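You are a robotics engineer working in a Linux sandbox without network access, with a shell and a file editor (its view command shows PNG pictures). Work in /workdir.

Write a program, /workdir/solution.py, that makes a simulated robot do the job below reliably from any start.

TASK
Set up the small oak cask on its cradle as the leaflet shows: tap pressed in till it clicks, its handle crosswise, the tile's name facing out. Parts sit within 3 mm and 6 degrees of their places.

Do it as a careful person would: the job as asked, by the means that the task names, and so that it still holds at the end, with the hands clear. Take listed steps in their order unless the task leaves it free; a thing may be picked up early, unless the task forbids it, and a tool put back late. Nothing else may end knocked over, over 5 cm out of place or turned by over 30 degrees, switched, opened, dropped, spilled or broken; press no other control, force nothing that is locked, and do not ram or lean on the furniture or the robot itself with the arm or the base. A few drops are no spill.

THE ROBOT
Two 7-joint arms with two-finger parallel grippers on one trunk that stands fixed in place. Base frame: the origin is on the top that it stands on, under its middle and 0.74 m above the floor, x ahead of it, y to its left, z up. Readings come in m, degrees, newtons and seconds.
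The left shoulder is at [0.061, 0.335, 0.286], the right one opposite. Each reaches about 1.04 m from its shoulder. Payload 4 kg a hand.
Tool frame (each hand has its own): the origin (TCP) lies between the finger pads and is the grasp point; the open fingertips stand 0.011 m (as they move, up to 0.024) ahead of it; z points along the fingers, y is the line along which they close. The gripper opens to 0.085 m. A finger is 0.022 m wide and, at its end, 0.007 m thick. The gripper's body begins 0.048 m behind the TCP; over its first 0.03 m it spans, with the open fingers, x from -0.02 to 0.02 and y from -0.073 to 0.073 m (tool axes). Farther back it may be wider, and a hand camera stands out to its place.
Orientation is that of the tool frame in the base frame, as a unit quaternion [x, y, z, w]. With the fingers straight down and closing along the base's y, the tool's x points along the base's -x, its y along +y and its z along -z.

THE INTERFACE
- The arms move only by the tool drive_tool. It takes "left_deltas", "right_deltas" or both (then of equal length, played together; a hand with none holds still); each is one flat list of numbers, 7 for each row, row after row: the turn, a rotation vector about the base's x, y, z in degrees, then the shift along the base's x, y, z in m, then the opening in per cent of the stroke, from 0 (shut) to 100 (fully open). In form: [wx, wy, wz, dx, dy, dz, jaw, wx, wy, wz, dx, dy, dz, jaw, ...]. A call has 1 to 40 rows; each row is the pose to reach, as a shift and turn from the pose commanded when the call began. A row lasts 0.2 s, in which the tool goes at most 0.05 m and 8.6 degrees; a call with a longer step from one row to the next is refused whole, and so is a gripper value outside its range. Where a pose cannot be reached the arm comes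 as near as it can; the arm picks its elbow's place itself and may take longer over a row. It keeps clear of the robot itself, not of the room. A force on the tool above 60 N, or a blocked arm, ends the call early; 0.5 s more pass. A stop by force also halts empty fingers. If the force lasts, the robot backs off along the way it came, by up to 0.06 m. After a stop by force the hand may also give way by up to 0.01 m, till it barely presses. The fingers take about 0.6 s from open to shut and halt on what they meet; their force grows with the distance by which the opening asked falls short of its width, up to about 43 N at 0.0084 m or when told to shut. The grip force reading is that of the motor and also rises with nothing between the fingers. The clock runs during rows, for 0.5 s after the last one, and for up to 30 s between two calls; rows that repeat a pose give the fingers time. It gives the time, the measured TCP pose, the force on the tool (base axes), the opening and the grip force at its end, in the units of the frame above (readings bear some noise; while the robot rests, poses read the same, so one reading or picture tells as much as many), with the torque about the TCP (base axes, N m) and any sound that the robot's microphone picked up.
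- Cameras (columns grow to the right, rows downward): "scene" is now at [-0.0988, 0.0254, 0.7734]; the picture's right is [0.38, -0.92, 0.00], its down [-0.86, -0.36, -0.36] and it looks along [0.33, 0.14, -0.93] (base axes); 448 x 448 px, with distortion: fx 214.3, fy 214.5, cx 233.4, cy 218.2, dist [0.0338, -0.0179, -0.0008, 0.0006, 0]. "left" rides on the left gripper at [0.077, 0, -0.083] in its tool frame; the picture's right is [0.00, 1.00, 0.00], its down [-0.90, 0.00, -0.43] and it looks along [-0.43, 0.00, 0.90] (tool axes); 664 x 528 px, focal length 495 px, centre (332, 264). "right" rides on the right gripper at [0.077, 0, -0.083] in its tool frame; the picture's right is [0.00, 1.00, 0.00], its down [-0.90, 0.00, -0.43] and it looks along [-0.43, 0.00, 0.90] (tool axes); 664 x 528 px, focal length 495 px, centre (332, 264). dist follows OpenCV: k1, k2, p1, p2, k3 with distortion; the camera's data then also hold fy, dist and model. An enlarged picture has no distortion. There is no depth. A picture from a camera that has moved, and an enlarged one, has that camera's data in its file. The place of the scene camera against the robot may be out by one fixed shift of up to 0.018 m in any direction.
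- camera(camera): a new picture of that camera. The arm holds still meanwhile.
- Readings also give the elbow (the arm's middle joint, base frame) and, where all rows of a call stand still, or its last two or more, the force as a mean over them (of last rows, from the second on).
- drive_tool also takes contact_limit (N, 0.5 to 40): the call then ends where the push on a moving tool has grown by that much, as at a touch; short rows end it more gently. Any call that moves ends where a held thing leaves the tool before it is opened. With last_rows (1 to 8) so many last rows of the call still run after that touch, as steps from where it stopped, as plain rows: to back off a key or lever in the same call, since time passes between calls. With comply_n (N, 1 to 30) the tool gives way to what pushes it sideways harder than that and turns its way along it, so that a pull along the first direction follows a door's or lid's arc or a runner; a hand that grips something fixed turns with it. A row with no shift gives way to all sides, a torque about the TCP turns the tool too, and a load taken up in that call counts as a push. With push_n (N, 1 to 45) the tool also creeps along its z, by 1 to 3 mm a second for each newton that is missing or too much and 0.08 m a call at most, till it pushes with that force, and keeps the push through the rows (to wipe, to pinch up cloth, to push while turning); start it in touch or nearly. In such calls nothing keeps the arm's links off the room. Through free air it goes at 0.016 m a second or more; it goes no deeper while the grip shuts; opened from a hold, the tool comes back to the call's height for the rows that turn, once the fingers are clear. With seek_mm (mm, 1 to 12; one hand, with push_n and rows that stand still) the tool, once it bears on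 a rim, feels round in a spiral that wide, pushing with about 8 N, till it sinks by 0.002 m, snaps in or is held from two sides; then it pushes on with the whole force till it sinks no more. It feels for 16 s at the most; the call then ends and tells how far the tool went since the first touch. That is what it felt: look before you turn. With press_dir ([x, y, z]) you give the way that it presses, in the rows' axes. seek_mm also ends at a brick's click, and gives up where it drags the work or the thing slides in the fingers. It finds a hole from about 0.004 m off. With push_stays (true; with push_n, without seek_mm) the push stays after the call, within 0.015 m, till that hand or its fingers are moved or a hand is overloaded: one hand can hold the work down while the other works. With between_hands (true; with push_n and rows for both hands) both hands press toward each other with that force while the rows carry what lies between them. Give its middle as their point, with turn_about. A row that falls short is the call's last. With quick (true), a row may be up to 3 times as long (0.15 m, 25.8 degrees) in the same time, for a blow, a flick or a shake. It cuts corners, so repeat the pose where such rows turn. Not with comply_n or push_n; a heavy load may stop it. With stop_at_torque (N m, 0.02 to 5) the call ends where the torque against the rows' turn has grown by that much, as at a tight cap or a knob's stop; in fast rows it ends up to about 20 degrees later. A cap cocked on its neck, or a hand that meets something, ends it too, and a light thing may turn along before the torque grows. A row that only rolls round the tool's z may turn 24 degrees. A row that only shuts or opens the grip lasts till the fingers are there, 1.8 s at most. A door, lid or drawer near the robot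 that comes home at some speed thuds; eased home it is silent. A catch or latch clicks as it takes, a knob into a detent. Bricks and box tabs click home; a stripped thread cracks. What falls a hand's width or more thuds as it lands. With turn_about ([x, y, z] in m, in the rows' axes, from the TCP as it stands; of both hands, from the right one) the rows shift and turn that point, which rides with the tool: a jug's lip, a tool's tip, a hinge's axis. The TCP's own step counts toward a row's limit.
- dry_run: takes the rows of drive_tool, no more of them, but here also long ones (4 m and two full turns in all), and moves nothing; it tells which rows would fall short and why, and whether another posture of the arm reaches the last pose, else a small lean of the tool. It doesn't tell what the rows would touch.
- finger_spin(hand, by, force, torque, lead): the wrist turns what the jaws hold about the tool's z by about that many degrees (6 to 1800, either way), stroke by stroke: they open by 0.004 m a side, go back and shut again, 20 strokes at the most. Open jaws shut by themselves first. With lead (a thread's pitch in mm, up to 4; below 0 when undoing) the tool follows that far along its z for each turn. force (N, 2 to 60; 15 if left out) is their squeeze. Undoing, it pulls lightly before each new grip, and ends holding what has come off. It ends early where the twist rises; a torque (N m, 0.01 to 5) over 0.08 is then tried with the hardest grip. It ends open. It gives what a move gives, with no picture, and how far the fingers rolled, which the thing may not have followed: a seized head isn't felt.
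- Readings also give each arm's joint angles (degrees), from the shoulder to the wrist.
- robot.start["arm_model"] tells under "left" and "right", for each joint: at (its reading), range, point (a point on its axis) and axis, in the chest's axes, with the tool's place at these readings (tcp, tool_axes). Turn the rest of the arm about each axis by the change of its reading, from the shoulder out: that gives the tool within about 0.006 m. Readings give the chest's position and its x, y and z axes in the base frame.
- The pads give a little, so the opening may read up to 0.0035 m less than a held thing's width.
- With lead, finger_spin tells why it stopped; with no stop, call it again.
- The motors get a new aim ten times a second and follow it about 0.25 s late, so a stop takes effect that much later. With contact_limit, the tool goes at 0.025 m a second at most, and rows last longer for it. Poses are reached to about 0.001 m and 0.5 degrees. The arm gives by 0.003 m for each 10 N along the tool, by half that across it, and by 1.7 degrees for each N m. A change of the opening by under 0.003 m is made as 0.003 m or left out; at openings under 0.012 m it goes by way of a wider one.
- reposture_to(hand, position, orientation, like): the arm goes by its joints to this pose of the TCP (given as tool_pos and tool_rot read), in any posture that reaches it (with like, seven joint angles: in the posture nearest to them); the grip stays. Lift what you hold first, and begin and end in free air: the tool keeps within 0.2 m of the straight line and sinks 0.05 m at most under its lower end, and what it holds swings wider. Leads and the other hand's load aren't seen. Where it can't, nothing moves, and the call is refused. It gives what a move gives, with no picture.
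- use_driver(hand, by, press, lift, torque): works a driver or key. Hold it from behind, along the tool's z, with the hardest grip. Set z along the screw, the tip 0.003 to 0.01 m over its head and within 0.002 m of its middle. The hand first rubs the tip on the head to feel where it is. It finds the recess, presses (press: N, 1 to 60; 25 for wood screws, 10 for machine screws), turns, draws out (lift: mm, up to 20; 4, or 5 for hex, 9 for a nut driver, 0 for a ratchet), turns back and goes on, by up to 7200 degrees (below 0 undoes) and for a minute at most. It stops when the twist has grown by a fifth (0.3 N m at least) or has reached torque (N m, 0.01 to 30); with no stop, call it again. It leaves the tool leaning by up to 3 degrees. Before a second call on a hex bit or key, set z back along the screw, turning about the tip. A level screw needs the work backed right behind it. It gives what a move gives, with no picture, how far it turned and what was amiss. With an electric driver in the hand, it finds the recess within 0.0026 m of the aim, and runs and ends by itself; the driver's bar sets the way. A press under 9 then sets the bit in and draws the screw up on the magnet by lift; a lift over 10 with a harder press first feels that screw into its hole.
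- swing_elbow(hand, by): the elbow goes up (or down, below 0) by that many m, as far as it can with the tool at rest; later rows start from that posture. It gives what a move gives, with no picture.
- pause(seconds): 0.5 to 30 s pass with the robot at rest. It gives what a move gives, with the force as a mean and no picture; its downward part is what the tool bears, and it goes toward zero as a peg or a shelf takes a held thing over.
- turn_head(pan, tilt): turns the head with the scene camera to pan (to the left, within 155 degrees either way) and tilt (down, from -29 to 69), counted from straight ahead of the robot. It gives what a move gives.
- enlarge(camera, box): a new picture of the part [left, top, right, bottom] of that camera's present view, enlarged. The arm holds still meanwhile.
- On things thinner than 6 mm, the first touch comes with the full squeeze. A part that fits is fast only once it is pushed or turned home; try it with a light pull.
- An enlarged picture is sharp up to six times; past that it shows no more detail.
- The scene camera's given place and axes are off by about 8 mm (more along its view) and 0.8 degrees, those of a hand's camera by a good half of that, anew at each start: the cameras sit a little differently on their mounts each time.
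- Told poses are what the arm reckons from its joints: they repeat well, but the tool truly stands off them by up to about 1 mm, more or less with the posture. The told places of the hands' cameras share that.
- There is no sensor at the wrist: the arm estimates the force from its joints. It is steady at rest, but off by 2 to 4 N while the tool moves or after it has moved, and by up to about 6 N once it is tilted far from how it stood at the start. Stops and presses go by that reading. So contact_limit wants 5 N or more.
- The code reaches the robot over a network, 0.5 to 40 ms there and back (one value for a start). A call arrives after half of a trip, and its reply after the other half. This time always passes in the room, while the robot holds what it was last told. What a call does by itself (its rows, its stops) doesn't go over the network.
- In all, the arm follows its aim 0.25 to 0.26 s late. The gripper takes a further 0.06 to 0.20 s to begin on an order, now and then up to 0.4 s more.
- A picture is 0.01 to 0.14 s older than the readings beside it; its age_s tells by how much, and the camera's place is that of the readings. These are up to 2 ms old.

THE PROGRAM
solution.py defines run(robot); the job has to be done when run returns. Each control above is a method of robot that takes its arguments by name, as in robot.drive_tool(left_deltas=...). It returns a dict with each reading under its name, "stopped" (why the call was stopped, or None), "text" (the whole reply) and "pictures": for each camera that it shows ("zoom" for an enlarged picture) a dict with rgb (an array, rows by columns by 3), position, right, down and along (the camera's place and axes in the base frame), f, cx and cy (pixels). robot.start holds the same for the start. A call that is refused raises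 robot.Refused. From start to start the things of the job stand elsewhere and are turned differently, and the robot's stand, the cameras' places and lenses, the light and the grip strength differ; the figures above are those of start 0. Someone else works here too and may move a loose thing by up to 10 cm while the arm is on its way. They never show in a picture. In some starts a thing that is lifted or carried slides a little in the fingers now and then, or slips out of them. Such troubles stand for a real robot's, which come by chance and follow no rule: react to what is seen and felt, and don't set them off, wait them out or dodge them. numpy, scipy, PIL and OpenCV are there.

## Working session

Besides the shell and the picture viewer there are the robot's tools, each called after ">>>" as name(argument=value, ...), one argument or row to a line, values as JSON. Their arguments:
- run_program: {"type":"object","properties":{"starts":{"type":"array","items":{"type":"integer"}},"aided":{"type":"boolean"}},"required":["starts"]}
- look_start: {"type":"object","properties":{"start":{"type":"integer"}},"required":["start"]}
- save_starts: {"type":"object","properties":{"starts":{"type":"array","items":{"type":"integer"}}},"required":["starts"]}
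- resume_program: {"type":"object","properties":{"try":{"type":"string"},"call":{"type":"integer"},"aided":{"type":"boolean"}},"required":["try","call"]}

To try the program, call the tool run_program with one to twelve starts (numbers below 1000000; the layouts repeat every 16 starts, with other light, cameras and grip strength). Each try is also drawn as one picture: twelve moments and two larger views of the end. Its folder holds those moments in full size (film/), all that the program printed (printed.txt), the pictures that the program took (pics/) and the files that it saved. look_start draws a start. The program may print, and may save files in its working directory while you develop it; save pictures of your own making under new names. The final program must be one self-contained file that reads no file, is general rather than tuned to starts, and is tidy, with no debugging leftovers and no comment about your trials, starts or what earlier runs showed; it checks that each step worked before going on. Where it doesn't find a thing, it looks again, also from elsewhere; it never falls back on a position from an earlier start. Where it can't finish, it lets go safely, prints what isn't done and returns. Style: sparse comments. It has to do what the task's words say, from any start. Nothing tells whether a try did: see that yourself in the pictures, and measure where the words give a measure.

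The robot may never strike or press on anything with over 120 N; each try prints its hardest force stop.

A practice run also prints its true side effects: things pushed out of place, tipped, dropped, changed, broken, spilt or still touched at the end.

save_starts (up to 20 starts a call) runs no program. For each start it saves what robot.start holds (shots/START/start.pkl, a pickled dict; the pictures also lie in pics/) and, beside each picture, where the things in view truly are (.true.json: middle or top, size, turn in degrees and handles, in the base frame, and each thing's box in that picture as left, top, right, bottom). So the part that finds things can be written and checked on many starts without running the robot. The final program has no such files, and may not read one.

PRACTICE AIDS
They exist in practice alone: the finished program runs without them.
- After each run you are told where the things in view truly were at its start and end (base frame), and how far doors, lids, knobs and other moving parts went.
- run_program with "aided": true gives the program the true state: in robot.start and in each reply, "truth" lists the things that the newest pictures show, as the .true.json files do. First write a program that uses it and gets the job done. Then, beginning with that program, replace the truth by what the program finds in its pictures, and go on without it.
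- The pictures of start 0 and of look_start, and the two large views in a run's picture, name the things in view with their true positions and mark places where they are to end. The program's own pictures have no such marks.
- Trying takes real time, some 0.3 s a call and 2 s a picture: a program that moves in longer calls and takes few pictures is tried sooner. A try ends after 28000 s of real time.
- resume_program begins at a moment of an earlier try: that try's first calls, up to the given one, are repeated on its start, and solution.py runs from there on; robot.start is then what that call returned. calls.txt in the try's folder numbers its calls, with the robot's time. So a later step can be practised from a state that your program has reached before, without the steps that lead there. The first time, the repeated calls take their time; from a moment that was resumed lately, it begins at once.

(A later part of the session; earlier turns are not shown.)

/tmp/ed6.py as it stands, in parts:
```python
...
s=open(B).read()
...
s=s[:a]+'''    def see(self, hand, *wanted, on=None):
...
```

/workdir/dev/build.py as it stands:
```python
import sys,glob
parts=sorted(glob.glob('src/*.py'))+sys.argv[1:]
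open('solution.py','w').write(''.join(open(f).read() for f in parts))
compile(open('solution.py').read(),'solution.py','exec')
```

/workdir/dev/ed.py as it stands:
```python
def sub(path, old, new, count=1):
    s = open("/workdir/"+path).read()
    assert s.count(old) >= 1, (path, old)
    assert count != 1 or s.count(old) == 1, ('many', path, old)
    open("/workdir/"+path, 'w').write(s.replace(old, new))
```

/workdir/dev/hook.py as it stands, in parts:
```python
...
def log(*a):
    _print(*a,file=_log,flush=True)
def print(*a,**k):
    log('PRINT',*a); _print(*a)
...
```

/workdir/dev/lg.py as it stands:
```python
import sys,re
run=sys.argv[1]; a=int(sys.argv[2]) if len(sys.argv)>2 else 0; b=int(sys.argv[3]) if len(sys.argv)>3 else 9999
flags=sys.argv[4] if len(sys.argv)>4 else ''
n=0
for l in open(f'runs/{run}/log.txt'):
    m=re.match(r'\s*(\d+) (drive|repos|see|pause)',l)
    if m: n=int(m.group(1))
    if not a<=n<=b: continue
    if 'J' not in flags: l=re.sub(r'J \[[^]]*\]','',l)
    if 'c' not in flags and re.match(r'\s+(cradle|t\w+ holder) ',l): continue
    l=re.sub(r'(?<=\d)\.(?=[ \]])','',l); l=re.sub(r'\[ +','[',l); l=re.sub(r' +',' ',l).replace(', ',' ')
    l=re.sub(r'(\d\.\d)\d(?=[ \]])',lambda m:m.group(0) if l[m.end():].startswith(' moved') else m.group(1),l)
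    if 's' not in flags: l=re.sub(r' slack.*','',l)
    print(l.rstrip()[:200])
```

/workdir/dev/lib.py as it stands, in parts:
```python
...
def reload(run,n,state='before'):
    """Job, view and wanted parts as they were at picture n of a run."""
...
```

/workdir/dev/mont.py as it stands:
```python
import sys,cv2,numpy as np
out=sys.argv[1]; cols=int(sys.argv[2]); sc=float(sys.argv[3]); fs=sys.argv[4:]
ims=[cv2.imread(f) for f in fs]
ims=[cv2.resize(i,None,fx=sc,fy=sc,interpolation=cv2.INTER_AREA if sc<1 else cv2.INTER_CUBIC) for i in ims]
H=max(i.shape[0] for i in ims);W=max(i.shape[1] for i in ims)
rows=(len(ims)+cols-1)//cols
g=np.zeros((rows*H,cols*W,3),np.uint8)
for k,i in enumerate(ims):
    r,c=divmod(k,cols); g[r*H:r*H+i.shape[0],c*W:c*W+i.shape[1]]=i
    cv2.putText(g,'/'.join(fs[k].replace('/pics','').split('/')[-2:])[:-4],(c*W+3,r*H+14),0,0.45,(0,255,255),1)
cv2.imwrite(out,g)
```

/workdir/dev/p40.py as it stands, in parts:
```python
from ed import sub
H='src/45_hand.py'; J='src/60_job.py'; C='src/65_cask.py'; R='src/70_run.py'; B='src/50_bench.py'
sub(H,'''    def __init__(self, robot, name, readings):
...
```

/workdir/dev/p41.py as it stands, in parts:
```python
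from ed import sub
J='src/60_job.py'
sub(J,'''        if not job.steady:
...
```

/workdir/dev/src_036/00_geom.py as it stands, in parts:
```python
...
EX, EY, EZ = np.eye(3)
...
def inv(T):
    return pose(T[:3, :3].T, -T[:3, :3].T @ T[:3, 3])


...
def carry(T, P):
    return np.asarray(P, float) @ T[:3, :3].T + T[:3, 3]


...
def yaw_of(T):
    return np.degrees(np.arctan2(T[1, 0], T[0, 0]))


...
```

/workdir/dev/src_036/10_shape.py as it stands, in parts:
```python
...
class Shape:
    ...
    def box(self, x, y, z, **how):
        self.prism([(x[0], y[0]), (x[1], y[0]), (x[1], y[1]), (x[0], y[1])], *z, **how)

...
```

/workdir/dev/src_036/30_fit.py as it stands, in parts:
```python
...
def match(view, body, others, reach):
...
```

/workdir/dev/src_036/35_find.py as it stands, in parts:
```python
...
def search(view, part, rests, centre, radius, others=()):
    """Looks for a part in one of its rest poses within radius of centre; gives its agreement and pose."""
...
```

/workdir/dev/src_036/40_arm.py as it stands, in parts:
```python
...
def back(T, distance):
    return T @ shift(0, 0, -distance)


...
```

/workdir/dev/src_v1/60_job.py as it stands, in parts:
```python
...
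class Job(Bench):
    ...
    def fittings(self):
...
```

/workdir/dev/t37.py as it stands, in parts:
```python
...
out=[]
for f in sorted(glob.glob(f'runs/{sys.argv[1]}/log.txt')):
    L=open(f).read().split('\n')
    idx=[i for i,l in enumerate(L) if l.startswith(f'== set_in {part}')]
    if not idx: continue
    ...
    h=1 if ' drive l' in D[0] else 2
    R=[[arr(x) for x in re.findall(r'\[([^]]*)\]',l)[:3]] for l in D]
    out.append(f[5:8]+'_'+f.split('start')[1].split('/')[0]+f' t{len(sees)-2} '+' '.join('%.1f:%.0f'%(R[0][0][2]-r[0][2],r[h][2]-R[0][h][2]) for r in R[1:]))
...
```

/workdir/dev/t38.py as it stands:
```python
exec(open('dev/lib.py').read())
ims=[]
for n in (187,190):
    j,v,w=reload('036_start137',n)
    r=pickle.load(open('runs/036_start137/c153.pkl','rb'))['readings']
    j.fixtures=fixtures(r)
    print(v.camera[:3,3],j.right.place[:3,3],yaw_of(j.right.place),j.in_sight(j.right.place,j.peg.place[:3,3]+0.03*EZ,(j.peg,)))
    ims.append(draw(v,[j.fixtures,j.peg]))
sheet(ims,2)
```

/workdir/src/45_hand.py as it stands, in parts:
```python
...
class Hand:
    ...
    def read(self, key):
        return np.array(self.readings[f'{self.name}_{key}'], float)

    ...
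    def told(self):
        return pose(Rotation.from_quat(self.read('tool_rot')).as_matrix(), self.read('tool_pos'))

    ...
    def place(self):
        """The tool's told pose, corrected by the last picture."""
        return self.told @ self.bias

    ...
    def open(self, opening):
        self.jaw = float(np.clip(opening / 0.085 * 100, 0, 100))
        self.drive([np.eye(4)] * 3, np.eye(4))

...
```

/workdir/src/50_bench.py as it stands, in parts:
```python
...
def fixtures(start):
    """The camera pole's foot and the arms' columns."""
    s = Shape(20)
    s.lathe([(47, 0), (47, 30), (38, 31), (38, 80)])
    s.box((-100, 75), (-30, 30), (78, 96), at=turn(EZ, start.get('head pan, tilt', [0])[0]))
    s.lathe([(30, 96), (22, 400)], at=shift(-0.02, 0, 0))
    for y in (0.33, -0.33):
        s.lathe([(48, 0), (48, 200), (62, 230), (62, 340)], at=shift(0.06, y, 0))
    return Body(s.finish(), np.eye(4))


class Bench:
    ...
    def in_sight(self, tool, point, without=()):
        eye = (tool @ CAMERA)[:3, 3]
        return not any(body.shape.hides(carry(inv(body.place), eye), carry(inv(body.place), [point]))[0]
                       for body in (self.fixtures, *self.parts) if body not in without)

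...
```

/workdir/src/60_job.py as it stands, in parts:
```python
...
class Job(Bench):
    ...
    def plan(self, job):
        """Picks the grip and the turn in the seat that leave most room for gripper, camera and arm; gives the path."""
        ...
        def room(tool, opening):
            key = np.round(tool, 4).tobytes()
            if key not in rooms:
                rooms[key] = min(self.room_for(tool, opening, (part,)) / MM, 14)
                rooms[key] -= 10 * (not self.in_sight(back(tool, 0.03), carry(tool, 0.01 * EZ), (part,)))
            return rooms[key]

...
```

View /workdir/dev/m.png

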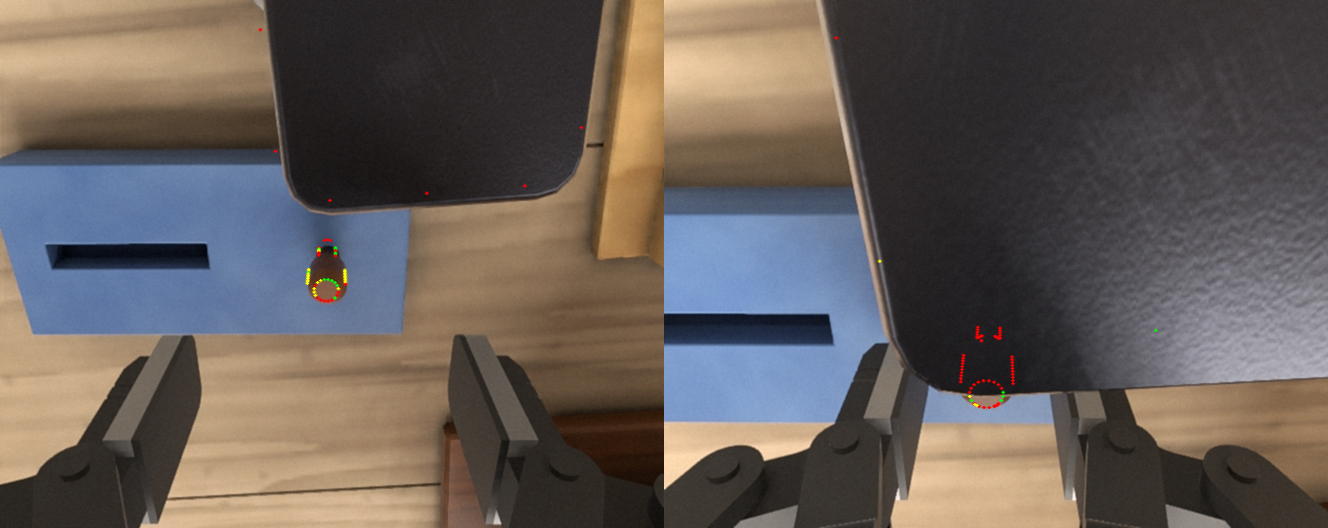

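```bash
cd /workdir && python3 dev/t15.py 0 1 2 3 4 5 6 7 8 9 10 11 12 13 14 15 > /tmp/a.txt; cat > dev/p42.py <<'EOF'
from ed import sub
J='src/60_job.py'
sub(J,'''                rooms[key] -= 10 * (not self.in_sight(back(tool, 0.03), carry(tool, 0.01 * EZ), (part,)))
''','''                rooms[key] -= 10 * (not all(self.in_sight(back(tool, d), carry(tool, 0.01 * EZ), (part,)) for d in (0, 0.03)))
''')
sub('src/50_bench.py','s.box((-100, 75), (-30, 30), (78, 96)','s.box((-100, 82), (-31, 31), (78, 96)')
EOF
PYTHONPATH=dev python3 dev/p42.py; python3 dev/t15.py 0 1 2 3 4 5 6 7 8 9 10 11 12 13 14 15 > /tmp/b.txt; python3 - <<'EOF'
for a,b in zip(open('/tmp/a.txt'),open('/tmp/b.txt')):
    for x,y in zip(a.split('|'),b.split('|')):
        if x!=y: print(a.split()[0],x.strip(),'=>',y.strip())
EOF
python3 dev/t38.py
```

```text
0 0 tile 103>90 L15 8/23 8/6 w15 => 0 tile 103>90 L15 8/17 8/6 w15
0 cask 45 room 8 7 w 6 => cask 45 room 8 7 w 8
0 peg 103>90 13/25 6/29 w15 => peg 103>90 13/22 6/29 w15
1 1 tile 58>90 L15 8/28 8/6 w15 => 1 tile 58>90 L15 8/26 8/6 w15
2 peg 7>-0 13/16 6/29 w15 => peg 7>-0 13/9 6/29 w15
6 6 tile 114>90 L15 8/28 8/6 w9 => 6 tile 114>90 L15 8/27 8/6 w9
6 cask 30 room 28 7 w 6 => cask 30 room 27 7 w 6
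7 peg 118>120 13/30 6/29 w15 => peg 118>120 13/23 6/29 w15
8 peg 104>90 L15 11/24 5/26 w15 => peg 104>90 L15 11/17 5/26 w15
9 9 tile 86>90 L15 8/13 8/6 w15 => 9 tile 86>90 L15 8/9 8/6 w15
9 cask 35 room 7 7 w 12 => cask 35 room 7 7 w 6
10 10 tile 110>90 L30 5/18 5/5 w10 => 10 tile 110>90 L30 5/17 5/5 w10
10 peg 80>90 L15 11/25 5/26 w15 => peg 80>90 L15 11/24 5/26 w15
11 11 tile 96>90 10/29 10/16 w10 => 11 tile 96>90 10/22 10/16 w10
11 peg 156>150 13/18 6/29 w15 => peg -174>180 13/22 6/29 w15
13 cask 30 room 11 7 w 6 => cask 30 room 12 7 w 6
13 peg 67>60 13/16 6/29 w15 => peg 97>90 13/30 6/29 w15
14 14 tile 84>90 L15 8/17 8/6 w15 => 14 tile 84>90 L15 8/11 8/6 w15
14 cask 50 room 9 7 w 8 => cask 50 room 7 7 w 8
15 15 tile 95>90 10/26 10/16 w11 => 15 tile 95>90 10/19 10/16 w11
15 cask 55 room 7 7 w 8 => cask 55 room 2 2 w 6
[ 0.04 -0.02  0.19] [ 0.12 -0.03  0.11] 175.79563368583527 True
[ 0.04 -0.02  0.14] [ 0.12 -0.02  0.06] 175.77164560817474 False
```

```bash
cd /workdir && sed -i 's/s.box((-100, 82), (-31, 31), (78, 96)/s.box((-100, 78), (-30, 30), (78, 96)/' src/50_bench.py && sed -i 's/carry(tool, 0.01 \* EZ), (part,)) for d in (0, 0.03)/carry(tool, 0.018 * EZ), (part,)) for d in (0, 0.03)/' src/60_job.py && python3 dev/t38.py && python3 dev/t15.py 0 1 2 3 4 5 6 7 8 9 10 11 12 13 14 15 > /tmp/b.txt; python3 - <<'EOF'
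import re
for a,b in zip(open('/tmp/a.txt'),open('/tmp/b.txt')):
    for x,y in zip(a.split('|'),b.split('|')):
        f=lambda s: re.sub(r'\d+/\d+','',s)
        if f(x)!=f(y): print(a.split()[0],x.strip(),'=>',y.strip())
EOF
```

```text
[ 0.04 -0.02  0.19] [ 0.12 -0.03  0.11] 175.79563368583527 True
[ 0.04 -0.02  0.14] [ 0.12 -0.02  0.06] 175.77164560817474 True
0 cask 45 room 8 7 w 6 => cask 40 room 8 7 w 7
13 cask 30 room 11 7 w 6 => cask 30 room 8 7 w 6
13 peg 67>60 13/16 6/29 w15 => peg 97>90 13/30 6/29 w15
15 cask 55 room 7 7 w 8 => cask 55 room 4 4 w 8
```

```bash
cd /workdir && cat > dev/t38.py <<'EOF'
exec(open('dev/lib.py').read())
j,v,w=reload('036_start137',187)
j.fixtures=fixtures({})
f=j.fittings[j.peg]; r=j.plan(f); print(yaw_of(r[1]),yaw_of(r[5]))
j,v,w=reload('036_start137',190); j.fixtures=fixtures({})
T=j.right.place; print([j.in_sight(T,carry(T,d*EZ),(j.peg,)) for d in (0.01,0.018,0.025)])
EOF
python3 dev/t38.py; python3 dev/build.py dev/hook.py
```

```text
-4.411420396003987 -0.16706809040436021
[True, True, False]
```

>>> run_program(
  starts=[140,141,142,143,144,145,146,147,148,149,150,151],
)

```text
start 140: the program ran to its end; ended at 440 s after 219 calls; force stops 0; side effects: none; picture: runs/038_start140/film.png
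truly, at the start (base frame, m): cask cradle middle [0.306, 0.152, 0.042], turned 90.0 degrees; name tile middle [0.206, -0.163, 0.034], turned 115.0 degrees; drip cup middle [0.38, -0.083, 0.015], turned 124.0 degrees; small oak cask middle [0.124, 0.184, 0.074], turned 177.0 degrees; tap handle middle [0.273, 0.486, 0.032], turned 59.0 degrees; cask bung middle [0.301, 0.533, 0.031], turned 59.0 degrees; vent peg middle [0.175, -0.095, 0.033], turned 115.0 degrees; wooden tap middle [0.231, 0.415, 0.028], turned 149.0 degrees; tap holder middle [0.263, 0.469, 0.012], turned 59.0 degrees; tile holder middle [0.193, -0.136, 0.012], turned 115.0 degrees; cask chock middle [0.124, 0.184, 0.02], turned 87.0 degrees
truly, at the end (base frame, m): cask cradle middle [0.306, 0.153, 0.042], turned 90.0 degrees; name tile middle [0.373, 0.12, 0.034], turned 91.0 degrees; drip cup middle [0.285, 0.237, 0.027], turned 123.0 degrees; small oak cask middle [0.285, 0.121, 0.118], turned -180.0 degrees; tap handle middle [0.284, 0.238, 0.109], turned 88.0 degrees; cask bung middle [0.285, 0.121, 0.181], turned 60.0 degrees; vent peg middle [0.285, 0.121, 0.199], turned 120.0 degrees; wooden tap middle [0.285, 0.21, 0.084], turned -180.0 degrees; tap holder middle [0.263, 0.469, 0.012], turned 59.0 degrees; tile holder middle [0.193, -0.136, 0.012], turned 115.0 degrees
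The cask is set up.

start 141: the program ran to its end; ended at 430 s after 217 calls; force stops 0; side effects: none; picture: runs/038_start141/film.png
truly, at the start (base frame, m): cask cradle middle [0.306, 0.152, 0.042], turned 90.0 degrees; drip cup middle [0.377, -0.095, 0.015], turned 102.0 degrees; small oak cask middle [0.072, 0.163, 0.074], turned -176.0 degrees; tap handle middle [0.283, 0.439, 0.032], turned 95.0 degrees; cask bung middle [0.278, 0.494, 0.031], turned 95.0 degrees; vent peg middle [0.15, -0.036, 0.033], turned 67.0 degrees; wooden tap middle [0.29, 0.357, 0.028], turned -175.0 degrees; tap holder middle [0.285, 0.419, 0.012], turned 95.0 degrees; tile holder middle [0.132, -0.078, 0.012], turned 67.0 degrees
truly, at the end (base frame, m): cask cradle middle [0.306, 0.152, 0.042], turned 90.0 degrees; name tile middle [0.374, 0.12, 0.034], turned 90.0 degrees; drip cup middle [0.286, 0.236, 0.027], turned 102.0 degrees; small oak cask middle [0.285, 0.12, 0.118], turned 180.0 degrees; tap handle middle [0.286, 0.236, 0.108], turned 90.0 degrees; cask bung middle [0.286, 0.119, 0.181], turned 90.0 degrees; vent peg middle [0.285, 0.12, 0.199], turned 59.0 degrees; wooden tap middle [0.286, 0.208, 0.084], turned 180.0 degrees; tap holder middle [0.285, 0.419, 0.012], turned 95.0 degrees; tile holder middle [0.132, -0.078, 0.012], turned 67.0 degrees
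The cask is set up.

start 142: the program ran to its end; ended at 436 s after 216 calls; force stops 0; side effects: none; picture: runs/038_start142/film.png
truly, at the start (base frame, m): cask cradle middle [0.306, 0.153, 0.042], turned 90.0 degrees; name tile middle [0.106, -0.126, 0.034], turned 84.0 degrees; drip cup middle [0.347, -0.029, 0.015], turned 117.0 degrees; small oak cask middle [0.121, 0.162, 0.074], turned 162.0 degrees; tap handle middle [0.235, 0.466, 0.032], turned 111.0 degrees; cask bung middle [0.216, 0.517, 0.031], turned 111.0 degrees; wooden tap middle [0.264, 0.389, 0.028], turned -159.0 degrees; tap holder middle [0.242, 0.447, 0.012], turned 111.0 degrees; cask chock middle [0.121, 0.162, 0.02], turned 72.0 degrees; tile holder middle [0.109, -0.096, 0.012], turned 84.0 degrees
truly, at the end (base frame, m): cask cradle middle [0.306, 0.153, 0.042], turned 90.0 degrees; name tile middle [0.373, 0.12, 0.034], turned 91.0 degrees; drip cup middle [0.286, 0.237, 0.027], turned 119.0 degrees; small oak cask middle [0.285, 0.121, 0.118], turned 180.0 degrees; tap handle middle [0.285, 0.238, 0.108], turned 90.0 degrees; cask bung middle [0.286, 0.121, 0.181], turned 120.0 degrees; vent peg middle [0.286, 0.122, 0.199], turned 90.0 degrees; wooden tap middle [0.285, 0.21, 0.084], turned 180.0 degrees; tap holder middle [0.242, 0.447, 0.012], turned 110.0 degrees; tile holder middle [0.109, -0.096, 0.012], turned 84.0 degrees
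The cask is set up.

start 143: the program ran to its end; ended at 485 s after 235 calls; force stops 0; side effects: none; picture: runs/038_start143/film.png
truly, at the start (base frame, m): cask cradle middle [0.306, 0.253, 0.042], turned 90.0 degrees; name tile middle [0.132, -0.07, 0.034], turned 95.0 degrees; drip cup middle [0.225, 0.01, 0.015], turned 67.0 degrees; small oak cask middle [0.11, 0.17, 0.074], turned 158.0 degrees; tap handle middle [0.32, 0.534, 0.032], turned 70.0 degrees; cask bung middle [0.338, 0.586, 0.031], turned 70.0 degrees; vent peg middle [0.125, 0.005, 0.033], turned 95.0 degrees; wooden tap middle [0.291, 0.457, 0.028], turned 160.0 degrees; tap holder middle [0.313, 0.516, 0.012], turned 70.0 degrees; tile holder middle [0.129, -0.04, 0.012], turned 95.0 degrees; cask chock middle [0.11, 0.17, 0.02], turned 68.0 degrees
truly, at the end (base frame, m): cask cradle middle [0.307, 0.252, 0.042], turned 90.0 degrees; name tile middle [0.375, 0.22, 0.034], turned 90.0 degrees; drip cup middle [0.286, 0.336, 0.027], turned 68.0 degrees; small oak cask middle [0.286, 0.22, 0.118], turned -180.0 degrees; tap handle middle [0.285, 0.336, 0.108], turned 90.0 degrees; cask bung middle [0.287, 0.219, 0.181], turned 60.0 degrees; vent peg middle [0.287, 0.22, 0.199], turned 90.0 degrees; wooden tap middle [0.286, 0.309, 0.084], turned -180.0 degrees; tap holder middle [0.312, 0.516, 0.012], turned 70.0 degrees; tile holder middle [0.129, -0.04, 0.012], turned 95.0 degrees
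Trying again: the vent peg is not where it was expected.
The cask is set up.

start 144: the program ran to its end; ended at 425 s after 247 calls; force stops 0; side effects: none; picture: runs/038_start144/film.png
truly, at the start (base frame, m): cask cradle middle [0.256, 0.152, 0.042], turned 90.0 degrees; name tile middle [0.155, -0.102, 0.034], turned 103.0 degrees; drip cup middle [0.268, -0.156, 0.015], turned 95.0 degrees; small oak cask middle [0.086, 0.16, 0.074], turned 174.0 degrees; tap handle middle [0.243, 0.448, 0.032], turned 107.0 degrees; cask bung middle [0.227, 0.5, 0.031], turned 107.0 degrees; wooden tap middle [0.268, 0.369, 0.028], turned -163.0 degrees; tap holder middle [0.249, 0.429, 0.012], turned 107.0 degrees; tile holder middle [0.148, -0.073, 0.012], turned 103.0 degrees
truly, at the end (base frame, m): cask cradle middle [0.254, 0.145, 0.042], turned 91.0 degrees; name tile middle [0.321, 0.114, 0.034], turned 91.0 degrees; drip cup middle [0.268, -0.156, 0.015], turned 92.0 degrees; small oak cask middle [0.086, 0.16, 0.074], turned 174.0 degrees; tap handle middle [0.243, 0.448, 0.032], turned 107.0 degrees; cask bung middle [0.227, 0.5, 0.031], turned 107.0 degrees; wooden tap middle [0.268, 0.369, 0.028], turned -163.0 degrees; tap holder middle [0.249, 0.429, 0.012], turned 107.0 degrees; tile holder middle [0.148, -0.073, 0.012], turned 103.0 degrees
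Trying again: the cup did not go in.
Trying again: the cup did not go in.
Trying again: the cup did not go in.
Trying again: the cup did not go in.
Gave up, since the cup did not go in. Not done: the cup, the cask, the tap, the handle, centring the cask, the bung, the vent peg, the last check.

start 145: the program ran to its end; ended at 434 s after 219 calls; force stops 0; side effects: none; picture: runs/038_start145/film.png
truly, at the start (base frame, m): cask cradle middle [0.356, 0.203, 0.042], turned 90.0 degrees; name tile middle [0.147, -0.108, 0.034], turned 58.0 degrees; drip cup middle [0.377, -0.094, 0.015], turned 62.0 degrees; small oak cask middle [0.159, 0.125, 0.074], turned -167.0 degrees; tap handle middle [0.323, 0.578, 0.032], turned 110.0 degrees; cask bung middle [0.304, 0.629, 0.031], turned 110.0 degrees; vent peg middle [0.187, -0.045, 0.033], turned 58.0 degrees; wooden tap middle [0.352, 0.5, 0.028], turned -160.0 degrees; tap holder middle [0.33, 0.559, 0.012], turned 110.0 degrees; tile holder middle [0.163, -0.083, 0.012], turned 58.0 degrees; cask chock middle [0.159, 0.125, 0.02], turned 103.0 degrees
truly, at the end (base frame, m): cask cradle middle [0.356, 0.203, 0.042], turned 90.0 degrees; name tile middle [0.423, 0.17, 0.034], turned 90.0 degrees; drip cup middle [0.335, 0.287, 0.027], turned 60.0 degrees; small oak cask middle [0.335, 0.17, 0.118], turned 180.0 degrees; tap handle middle [0.334, 0.285, 0.108], turned 89.0 degrees; cask bung middle [0.335, 0.17, 0.181], turned 120.0 degrees; vent peg middle [0.335, 0.17, 0.199], turned 60.0 degrees; wooden tap middle [0.335, 0.258, 0.084], turned 180.0 degrees; tap holder middle [0.33, 0.559, 0.012], turned 110.0 degrees; tile holder middle [0.163, -0.083, 0.012], turned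 58.0 degrees
The cask is set up.

start 146: the program ran to its end; ended at 422 s after 212 calls; force stops 0; side effects: none; picture: runs/038_start146/film.png
truly, at the start (base frame, m): cask cradle middle [0.356, 0.203, 0.042], turned 90.0 degrees; name tile middle [0.161, -0.066, 0.034], turned 127.0 degrees; drip cup middle [0.385, 0.01, 0.015], turned 82.0 degrees; small oak cask middle [0.132, 0.156, 0.074], turned -147.0 degrees; tap handle middle [0.267, 0.537, 0.032], turned 111.0 degrees; cask bung middle [0.247, 0.588, 0.031], turned 111.0 degrees; wooden tap middle [0.297, 0.46, 0.028], turned -159.0 degrees; tap holder middle [0.274, 0.519, 0.012], turned 111.0 degrees; tile holder middle [0.142, -0.042, 0.012], turned 127.0 degrees; cask chock middle [0.132, 0.156, 0.02], turned 123.0 degrees
truly, at the end (base frame, m): cask cradle middle [0.357, 0.203, 0.042], turned 90.0 degrees; name tile middle [0.423, 0.171, 0.034], turned 90.0 degrees; drip cup middle [0.442, -0.008, 0.015], turned 81.0 degrees; small oak cask middle [0.336, 0.171, 0.118], turned -180.0 degrees; tap handle middle [0.335, 0.287, 0.108], turned 90.0 degrees; cask bung middle [0.336, 0.17, 0.181], turned 120.0 degrees; vent peg middle [0.336, 0.171, 0.199], turned 120.0 degrees; wooden tap middle [0.336, 0.26, 0.084], turned -180.0 degrees; tap holder middle [0.274, 0.519, 0.012], turned 111.0 degrees; tile holder middle [0.142, -0.042, 0.012], turned 127.0 degrees
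Trying again: the cup is not where it was expected.
Trying again: the cup does not sit right.
Trying again: no room to take the cup.
Trying again: no room to take the cup.
Trying again: no room to take the cup.
Gave up, since no room to take the cup. Not done: the last check.

start 147: the program ran to its end; ended at 499 s after 256 calls; force stops 0; side effects: none; picture: runs/038_start147/film.png
truly, at the start (base frame, m): cask cradle middle [0.356, 0.203, 0.042], turned 90.0 degrees; name tile middle [0.201, -0.063, 0.034], turned 73.0 degrees; drip cup middle [0.34, -0.105, 0.015], turned 111.0 degrees; small oak cask middle [0.164, 0.154, 0.074], turned -173.0 degrees; tap handle middle [0.196, 0.492, 0.032], turned 96.0 degrees; cask bung middle [0.19, 0.546, 0.031], turned 96.0 degrees; vent peg middle [0.223, 0.008, 0.033], turned 73.0 degrees; wooden tap middle [0.204, 0.409, 0.028], turned -174.0 degrees; tile holder middle [0.21, -0.035, 0.012], turned 73.0 degrees; cask chock middle [0.164, 0.154, 0.02], turned 97.0 degrees; tap holder middle [0.198, 0.472, 0.012], turned 96.0 degrees
truly, at the end (base frame, m): cask cradle middle [0.358, 0.201, 0.042], turned 90.0 degrees; name tile middle [0.425, 0.168, 0.034], turned 90.0 degrees; drip cup middle [0.337, 0.285, 0.027], turned 112.0 degrees; small oak cask middle [0.337, 0.168, 0.118], turned -180.0 degrees; tap handle middle [0.336, 0.284, 0.108], turned 89.0 degrees; cask bung middle [0.337, 0.168, 0.181], turned 91.0 degrees; vent peg middle [0.337, 0.169, 0.199], turned 59.0 degrees; wooden tap middle [0.337, 0.257, 0.084], turned -180.0 degrees; tap holder middle [0.197, 0.471, 0.012], turned 95.0 degrees; tile holder middle [0.21, -0.035, 0.012], turned 73.0 degrees
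The cask is set up.

start 148: the program ran to its end; ended at 476 s after 230 calls; force stops 0; side effects: none; picture: runs/038_start148/film.png
truly, at the start (base frame, m): cask cradle middle [0.306, 0.203, 0.042], turned 90.0 degrees; drip cup middle [0.272, -0.001, 0.015], turned 127.0 degrees; small oak cask middle [0.094, 0.163, 0.074], turned -166.0 degrees; tap handle middle [0.283, 0.478, 0.032], turned 107.0 degrees; cask bung middle [0.267, 0.531, 0.031], turned 107.0 degrees; vent peg middle [0.168, -0.052, 0.033], turned 76.0 degrees; wooden tap middle [0.307, 0.399, 0.028], turned -163.0 degrees; tap holder middle [0.289, 0.459, 0.012], turned 107.0 degrees; tile holder middle [0.157, -0.095, 0.012], turned 76.0 degrees; cask chock middle [0.094, 0.163, 0.02], turned 104.0 degrees
truly, at the end (base frame, m): cask cradle middle [0.306, 0.202, 0.042], turned 90.0 degrees; name tile middle [0.373, 0.17, 0.034], turned 89.0 degrees; drip cup middle [0.285, 0.286, 0.027], turned 127.0 degrees; small oak cask middle [0.285, 0.171, 0.118], turned -180.0 degrees; tap handle middle [0.284, 0.287, 0.108], turned 89.0 degrees; cask bung middle [0.285, 0.17, 0.181], turned 120.0 degrees; vent peg middle [0.285, 0.17, 0.199], turned 90.0 degrees; wooden tap middle [0.285, 0.259, 0.084], turned -180.0 degrees; tap holder middle [0.29, 0.459, 0.012], turned 107.0 degrees; tile holder middle [0.157, -0.095, 0.012], turned 76.0 degrees
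Trying again: the cup is not where it was expected.
The cask is set up.

start 149: the program ran to its end; ended at 427 s after 219 calls; force stops 0; side effects: none; picture: runs/038_start149/film.png
truly, at the start (base frame, m): cask cradle middle [0.306, 0.152, 0.042], turned 90.0 degrees; name tile middle [0.198, -0.109, 0.034], turned 101.0 degrees; drip cup middle [0.315, -0.133, 0.015], turned 68.0 degrees; small oak cask middle [0.111, 0.157, 0.074], turned 177.0 degrees; tap handle middle [0.253, 0.436, 0.032], turned 119.0 degrees; cask bung middle [0.226, 0.484, 0.031], turned 119.0 degrees; vent peg middle [0.184, -0.035, 0.033], turned 101.0 degrees; wooden tap middle [0.293, 0.363, 0.028], turned -151.0 degrees; tap holder middle [0.262, 0.418, 0.012], turned 119.0 degrees; tile holder middle [0.192, -0.079, 0.012], turned 101.0 degrees; cask chock middle [0.111, 0.157, 0.02], turned 87.0 degrees
truly, at the end (base frame, m): cask cradle middle [0.306, 0.152, 0.042], turned 90.0 degrees; name tile middle [0.373, 0.119, 0.034], turned 90.0 degrees; drip cup middle [0.284, 0.236, 0.027], turned 69.0 degrees; small oak cask middle [0.285, 0.119, 0.118], turned -180.0 degrees; tap handle middle [0.284, 0.235, 0.108], turned 89.0 degrees; cask bung middle [0.285, 0.119, 0.181], turned 120.0 degrees; vent peg middle [0.285, 0.12, 0.199], turned 90.0 degrees; wooden tap middle [0.285, 0.208, 0.084], turned -180.0 degrees; tap holder middle [0.263, 0.418, 0.012], turned 117.0 degrees; tile holder middle [0.192, -0.079, 0.012], turned 101.0 degrees
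The cask is set up.

start 150: the program ran to its end; ended at 424 s after 219 calls; force stops 0; side effects: none; picture: runs/038_start150/film.png
truly, at the start (base frame, m): cask cradle middle [0.306, 0.153, 0.042], turned 90.0 degrees; name tile middle [0.142, -0.14, 0.034], turned 114.0 degrees; drip cup middle [0.332, -0.048, 0.015], turned 128.0 degrees; small oak cask middle [0.095, 0.15, 0.074], turned -175.0 degrees; tap handle middle [0.257, 0.454, 0.032], turned 61.0 degrees; cask bung middle [0.283, 0.502, 0.031], turned 61.0 degrees; vent peg middle [0.111, -0.072, 0.033], turned 114.0 degrees; wooden tap middle [0.217, 0.382, 0.028], turned 151.0 degrees; tap holder middle [0.247, 0.437, 0.012], turned 61.0 degrees; tile holder middle [0.13, -0.113, 0.012], turned 114.0 degrees
truly, at the end (base frame, m): cask cradle middle [0.307, 0.153, 0.042], turned 90.0 degrees; name tile middle [0.374, 0.12, 0.034], turned 89.0 degrees; drip cup middle [0.286, 0.237, 0.027], turned 129.0 degrees; small oak cask middle [0.286, 0.12, 0.118], turned -180.0 degrees; tap handle middle [0.285, 0.236, 0.108], turned 90.0 degrees; cask bung middle [0.286, 0.119, 0.181], turned 60.0 degrees; vent peg middle [0.286, 0.12, 0.199], turned 120.0 degrees; wooden tap middle [0.286, 0.208, 0.084], turned -180.0 degrees; tap holder middle [0.247, 0.437, 0.012], turned 61.0 degrees; tile holder middle [0.13, -0.113, 0.012], turned 114.0 degrees
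The cask is set up.

start 151: the program ran to its end; ended at 450 s after 221 calls; force stops 0; side effects: none; picture: runs/038_start151/film.png
truly, at the start (base frame, m): cask cradle middle [0.256, 0.202, 0.042], turned 90.0 degrees; name tile middle [0.167, -0.083, 0.034], turned 88.0 degrees; drip cup middle [0.304, -0.044, 0.015], turned 69.0 degrees; small oak cask middle [0.053, 0.16, 0.074], turned -159.0 degrees; tap handle middle [0.198, 0.466, 0.032], turned 127.0 degrees; cask bung middle [0.165, 0.51, 0.031], turned 127.0 degrees; vent peg middle [0.169, -0.008, 0.033], turned 88.0 degrees; wooden tap middle [0.248, 0.4, 0.028], turned -143.0 degrees; tile holder middle [0.168, -0.053, 0.012], turned 88.0 degrees; tap holder middle [0.21, 0.45, 0.012], turned 127.0 degrees
truly, at the end (base frame, m): cask cradle middle [0.257, 0.202, 0.042], turned 90.0 degrees; name tile middle [0.324, 0.17, 0.034], turned 90.0 degrees; drip cup middle [0.236, 0.286, 0.027], turned 70.0 degrees; small oak cask middle [0.236, 0.17, 0.118], turned -180.0 degrees; tap handle middle [0.235, 0.287, 0.108], turned 91.0 degrees; cask bung middle [0.236, 0.171, 0.181], turned 113.0 degrees; vent peg middle [0.236, 0.171, 0.199], turned 90.0 degrees; wooden tap middle [0.236, 0.259, 0.084], turned -180.0 degrees; tap holder middle [0.211, 0.448, 0.012], turned 126.0 degrees; tile holder middle [0.168, -0.053, 0.012], turned 88.0 degrees
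The cask is set up.
```

```bash
cd /workdir && python3 dev/lg.py 038_start144 36 62 c | cut -c1-150; echo; python3 dev/lg.py 038_start146 36 56 c | cut -c1-150
```

```text
 36 drive r [322.9 119.9 54.5] F [0.0 -0.4 -0.3] [1.0 2.3 -1.2] w 21.7 g 0.0
 37 drive r [322.8 131.1 91.7] F [0.1 -0.4 -0.3] [0.5 2.0 -2.3] w 21.7 g 0.1
38 see r
 cradle 0.80 moved [0.0 0.6 0.0 0.0 -0.0 -0.1]
 tile 1.00 moved [0.0 1.3 -0.4 0.4 0.1 -0.8] seat [-0.1 0.6 0.5 0.3 -0.1 -0.7]
== fit_part cup 38
== take cup 38
== plan cup 38
 plan: side 60.0 60.0 lean 15.0 roll 0.0
 39 drive r [316.4 117.4 290.4] F [0.1 -0.4 -0.2] [0.0 3.1 -1.9] w 21.7 g 0.1
 40 repos r [278.1 -143.3 290.4] F [0.1 -0.4 -0.2] [0.8 2.3 -1.9] w 21.7 g 0.0
 41 drive r [278.4 -142.1 75.8] F [0.1 -0.4 -0.3] [0.6 1.4 -2.0] w 21.7 g 0.0
42 see r
 cup 0.95 moved [-1.4 0.9 0 -0 0 -0.0]
 43 drive r [274.9 -144.5 62 ] F [0.0 -0.5 -0.2] [0.2 2.1 -2.9] w 76.0 g 0.1
 44 drive r [271 -151.7 28.2] F [0.0 -0.4 -0.3] [0.6 1.6 -2.8] w 76.0 g 0.1
45 see r
 cup 0.85 moved [-0.1 -0.2 0.0 0.0 0 -0 ]
 46 drive r [271.2 -151.9 28.6] F [0.0 -0.4 -0.2] [0.0 1.2 -2.4] w 54.3 g 51.6
 47 drive r [271.2 -152.2 52.8] F [0.1 -0.4 -0.2] [-0.1 2.2 -4.0] w 54.3 g 51.0
== set_in cup 47
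 48 drive r [237.8 240.8 74.5] F [0.0 -0.4 -0.2] [0.4 2.7 -2.8] w 54.3 g 51.2
49 see r
 cradle 0.57 moved [0.6 -0.0 0 -0 -0 -0.0]
 cup 0.89 moved [-0.0 0.5 0.6 0.2 0 0 ] inhand [1.9 -0.1 28.3]
 50 drive r [238.7 240.7 50.7] F [0.0 -0.4 -0.2] [-0.7 1.4 -3.5] w 54.3 g 51.7
51 see r
 cradle 0.46 moved [-0.7 -0.6 -0 -0.0 -0 0.0]
 cup 0.88 moved [0.2 -0.2 1.0 -0.1 -0.0 -0.0] inhand [1.9 -0.1 28.3]
 52 drive r [237.6 239.6 45 ] F [0.0 -0.5 -0.3] [-0.5 3.9 -5.3] w 54.3 g 51.1
 53 drive r [237.4 240 41.1] F [0.0 -0.4 -0.2] [-3.8 -0.1 2.0] w 54.3 g 51.4
 54 drive r [237.6 240.4 49.6] F [0.0 -0.4 -0.2] [-2.2 2.0 -3.2] w 54.3 g 51.8
55 see r
 cradle 0.48 moved [-0.2 -0.3 -0 -0 -0 0.0]
 cup 0.87 moved [-0.2 0.1 -0 0.0 0.0 0 ] inhand [2 -0.1 28.2]
 56 drive r [237.2 239.8 44.5] F [0.0 -0.5 -0.2] [0.6 3.0 -2.5] w 54.3 g 51.8
 57 drive r [237.3 240.2 41.1] F [0.0 -0.5 -0.2] [0.6 0.3 2.5] w 54.3 g 51.9
 58 drive r [237.6 239.9 49.7] F [0.0 -0.5 -0.2] [-0.2 0.6 -2.6] w 53.6 g 48.9
59 see r
 cradle 0.49 moved [0.0 0.0 -0 -0 -0 0.0]
 cup 0.88 moved [0.0 1.5 0.3 0.2 1.9 0.0] inhand [2.8 -1.1 27.4 ]
 60 drive r [237 240.2 44.5] F [0.0 -0.5 -0.3] [-1.7 0.7 -0.8] w 53.6 g 48.4
 61 drive r [237.2 240 40.9] F [0.0 -0.5 -0.3] [-0.6 -0.6 4.7] w 53.6 g 48.4
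 62 drive r [237 238.6 49.6] F [0.0 -0.5 -0.2] [0.5 1.7 -2.5] w 53.6 g 48.1

 36 drive r [422.9 170 54.3] F [-0.6 -1.6 0.5] [0.2 -2.0 0.6] w 21.6 g 0.1
 37 drive r [423.4 170.7 94.6] F [-0.5 -1.8 0.6] [0.1 -0.5 -1.5] w 21.6 g 0.2
38 see r
 cradle 0.83 moved [0.1 -0 0 0.0 -0.0 0.0]
 tile 0.99 moved [0.7 0.1 0.7 -0.1 -0.4 -0.2] seat [1.1 0.3 1.1 -0.0 -0.4 -0.4]
== fit_part cup 38
== take cup 38
== plan cup 38
 plan: side 58.0 60.0 lean 0.0 roll 0.0
 39 drive r [395.7 132.4 290.7] F [-0.5 -1.9 0.5] [0.3 -0.5 -1.5] w 21.6 g 0.0
 40 repos r [384.8 10 290.2] F [-0.3 -1.8 0.6] [1.0 -1.1 -0.3] w 21.6 g 0.0
 41 drive r [385.6 10.8 78.9] F [-0.6 -1.6 0.4] [-1.0 -1.5 -0.1] w 21.6 g 0.1
42 see r
 cup 0.01 moved [0 0 0 0 0 0]
!! TROUBLE in take the cup is not where it was expected
!! TROUBLE in fit_part the cup is not where it was expected
PRINT Trying again: the cup is not where it was expected.
== recover 42
 43 drive r [385.7 10.3 289.5] F [-0.5 -1.8 0.7] [0.1 -1.3 -2.1] w 21.6 g 0.1
 44 repos r [399.8 -250.1 300.5] F [-0.4 -1.9 0.6] [-0.5 0.7 -0.9] w 21.6 g 0.2
== find_again cup 44
 45 repos r [351.3 10.1 311.6] F [-0.4 -1.7 0.5] [-1.1 -2.2 -1.7] w 21.6 g 0.1
46 see r
 cup 0.07 moved [0 0 0 0 0 0]
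46 see r
 cradle 0.83 moved [-0.5 -0.1 0 -0 -0 -0.0]
 cup 0.66 moved [-0.8 -1.3 -1.2 1.4 -0.3 -0.0] seat [-0.4 -1.2 -1.2 1.4 -0.3 -0 ]
 47 repos r [400 -250.4 300.4] F [-0.5 -1.8 0.5] [-0.1 -0.7 -0.3] w 21.6 g 0.1
== fit_part cup 47
== seat_cask 47
== take_cask 47
== plan_cask 47
 slew 30
 48 drive r [400 -250.2 300.3] F [-0.6 -1.6 0.4] [-0.1 -0.8 -0.3] w 24.8 g 0.0
 49 repos r [343.3 79.6 293 ] F [-0.4 -1.5 0.6] [0.4 -1.9 -3.2] w 24.8 g 0.1
 50 repos l [394.2 337.2 297.6] F [-1.4 0.1 0.7] [0.3 -1.7 -3.0] w 85.3 g 0.0
 51 drive r [202.1 64.8 197.8] F [-1.4 -0.1 0.6] [2.8 -2.3 -1.2] w 24.8 g 0.1
52 see r
 cask 0.74 moved [0.2 -0.6 0.1 0.0 -0 0.4 ]
 53 drive r [202.8 65 123.8] F [-1.6 0.1 0.5] [2.0 -3.8 -1.4] w 24.8 g 0.1
54 see r
 cask 0.74 moved [1.0 0.1 -0.0 0 -0 -0.5 ]
 55 drive r [190.3 84 123 ] F [-1.5 0.0 0.4] [3.8 -6.0 -0.9] w 24.8 g 0.0
56 see r
 cask 0.77 moved [-0.3 0.1 -0.0 0.0 0 0.0]
```

```bash
cd /workdir && python3 dev/mont.py dev/m.png 3 0.8 runs/038_start144/v038.jpg runs/038_start144/v049.jpg runs/038_start144/v051.jpg runs/038_start144/v059.jpg runs/038_start146/v046.jpg runs/038_start146/v042.jpg; grep -E "see r|cradle" runs/038_start144/log.txt | grep -A1 see | grep cradle | awk '{printf "%s ",$2}'
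```

```text
0.86 0.65 0.80 0.57 0.46 0.48 0.49 0.49 0.50 0.50 0.48 0.45 0.57 0.51 0.49 0.48 0.49 0.48 0.44 0.52 0.49 0.57 0.51 0.49 0.48 0.50 0.47 0.47 0.47 0.47 0.59 0.58 0.62 0.60 0.63 0.60 0.61 0.62 0.63 0.70 0.59 0.61 0.63 0.60 0.62 0.60 0.60 0.63 
```

View /workdir/dev/m.png

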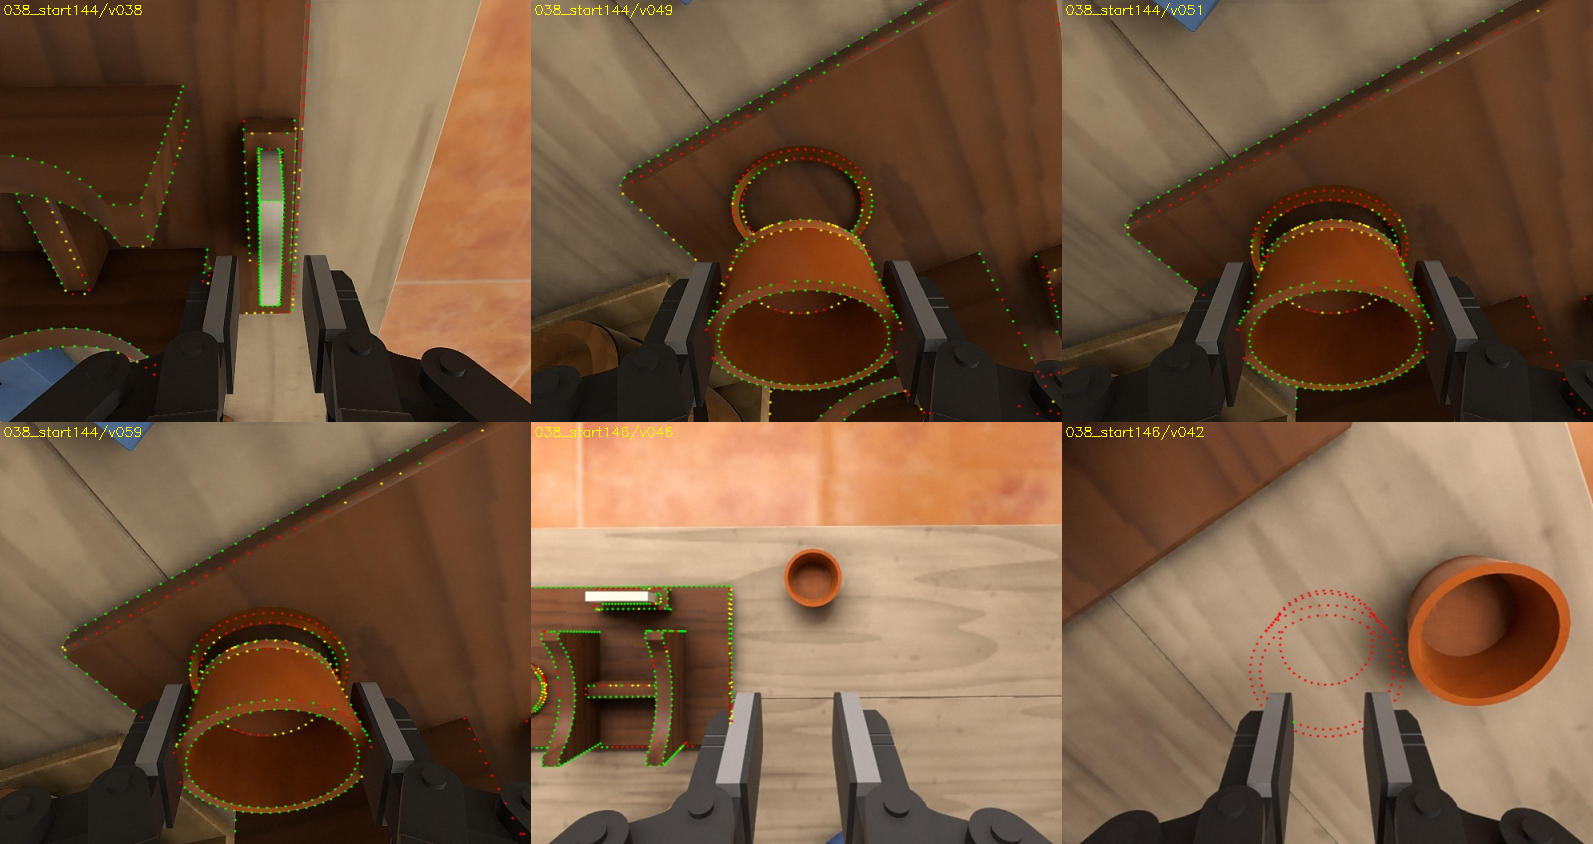

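```bash
cd /workdir && cat > dev/t39.py <<'EOF'
exec(open('dev/lib.py').read())
import re
part=sys.argv[2]
def arr(s): return np.array(s.replace(',',' ').split(),float)
out=[]
for f in sorted(glob.glob(f'runs/{sys.argv[1]}/log.txt')):
    run=f.split('/')[1]; L=open(f).read().split('\n')
    idx=[i for i,l in enumerate(L) if l.startswith(f'== set_in {part}')]
    if not idx: continue
    i=idx[0]; e=next((k for k in range(i+1,len(L)) if L[k].startswith(('==','!!'))),len(L))
    sees=[k for k in range(i,e) if re.match(r'\d+ see',L[k])]
    o=[]
    for a,b in list(zip(sees[1:],sees[2:]))[:3]:
        n=int(L[a].split()[0]); j,v,w=reload(run,n,'after'); h=v.hand; h.bias=inv(h.told)@v.tool
        p=next(q for q in j.parts if q.name==part); job=j.fittings[p]
        D=[l for l in L[a:b] if ' drive ' in l]; z=min(arr(re.search(r'\[([^]]*)\]',l).group(1))[2] for l in D[:3] if float(re.search(r' g ([\d.]+)',l).group(1))>10)
        o.append('%.1f(b%.1f)'%(job.proud*1e3+z-h.told[2,3]*1e3,(h.place[2,3]-h.told[2,3])*1e3))
    out.append((run[:3]+run[9:]+' '+' '.join(o)))
print(' | '.join(out))
EOF
python3 dev/t39.py '0[23][0268]_*' cup; python3 dev/lg.py 038_start144 49 59 cs | grep -A0 see
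```

```text
49 see r slack [-0.0 -0.3 0.4 0.0 -0.0 -0.0]
--
51 see r slack [0.0 0.1 -0.2 -0.0 -0.0 -0.0]
--
55 see r slack [0.0 0.1 -0.1 -0.0 -0.0 -0.0]
--
59 see r slack [0 0.0 -0.0 -0.0 -0.0 -0.0]Traceback (most recent call last):
  File "/workdir/dev/t39.py", line 16, in <module>
    D=[l for l in L[a:b] if ' drive ' in l]; z=min(arr(re.search(r'\[([^]]*)\]',l).group(1))[2] for l in D[:3] if float(re.search(r' g ([\d.]+)',l).group(1))>10)
                                               ~~~^^^^^^^^^^^^^^^^^^^^^^^^^^^^^^^^^^^^^^^^^^^^^^^^^^^^^^^^^^^^^^^^^^^^^^^^^^^^^^^^^^^^^^^^^^^^^^^^^^^^^^^^^^^^^^^
  File "/workdir/dev/t39.py", line 16, in <genexpr>
    D=[l for l in L[a:b] if ' drive ' in l]; z=min(arr(re.search(r'\[([^]]*)\]',l).group(1))[2] for l in D[:3] if float(re.search(r' g ([\d.]+)',l).group(1))>10)
                                                                                                                        ^^^^^^^^^^^^^^^^^^^^^^^^^^^^^^^^^
AttributeError: 'NoneType' object has no attribute 'group'
```

```bash
cd /workdir && python3 dev/t39.py '03[68]_*' cup;  python3 dev/t39.py '028_*' cup
```

```text
036128 2.5(b0.7) 2.7(b0.9) 2.5(b0.9) | 036129 0.1(b0.2) | 036130 0.5(b0.4) | 036131 1.5(b1.3) | 036132 1.4(b1.3) | 036133 1.2(b0.8) | 036134 1.3(b1.3) | 036135 1.1(b1.3) | 036136 0.9(b0.5) | 036137 1.2(b0.9) | 036138 0.3(b0.7) | 036139 0.5(b0.2) | 038140 0.8(b0.5) | 038141 1.3(b1.3) | 038142 1.0(b0.8) | 038143 1.6(b0.9) | 038144 2.1(b0.9) 2.2(b0.9) 2.3(b0.6) | 038145 1.1(b1.0) | 038147 0.6(b0.5) | 038148 0.3(b0.7) | 038149 -0.8(b-0.4) | 038150 0.9(b1.0) | 038151 1.7(b0.7) 1.0(b0.1)
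02846 1.0(b1.0) | 02857 1.0(b0.8) | 02858 1.0(b0.8) | 02859 0.7(b0.6) | 02860 1.1(b1.0) | 02861 -0.9(b-2.1) | 02862 1.1(b1.1) | 02863 0.7(b0.9) | 02864  | 02865 1.7(b1.3) 1.9(b1.1) 4.4(b0.7) | 02871 0.7(b0.7) | 02872 0.9(b0.8)
```

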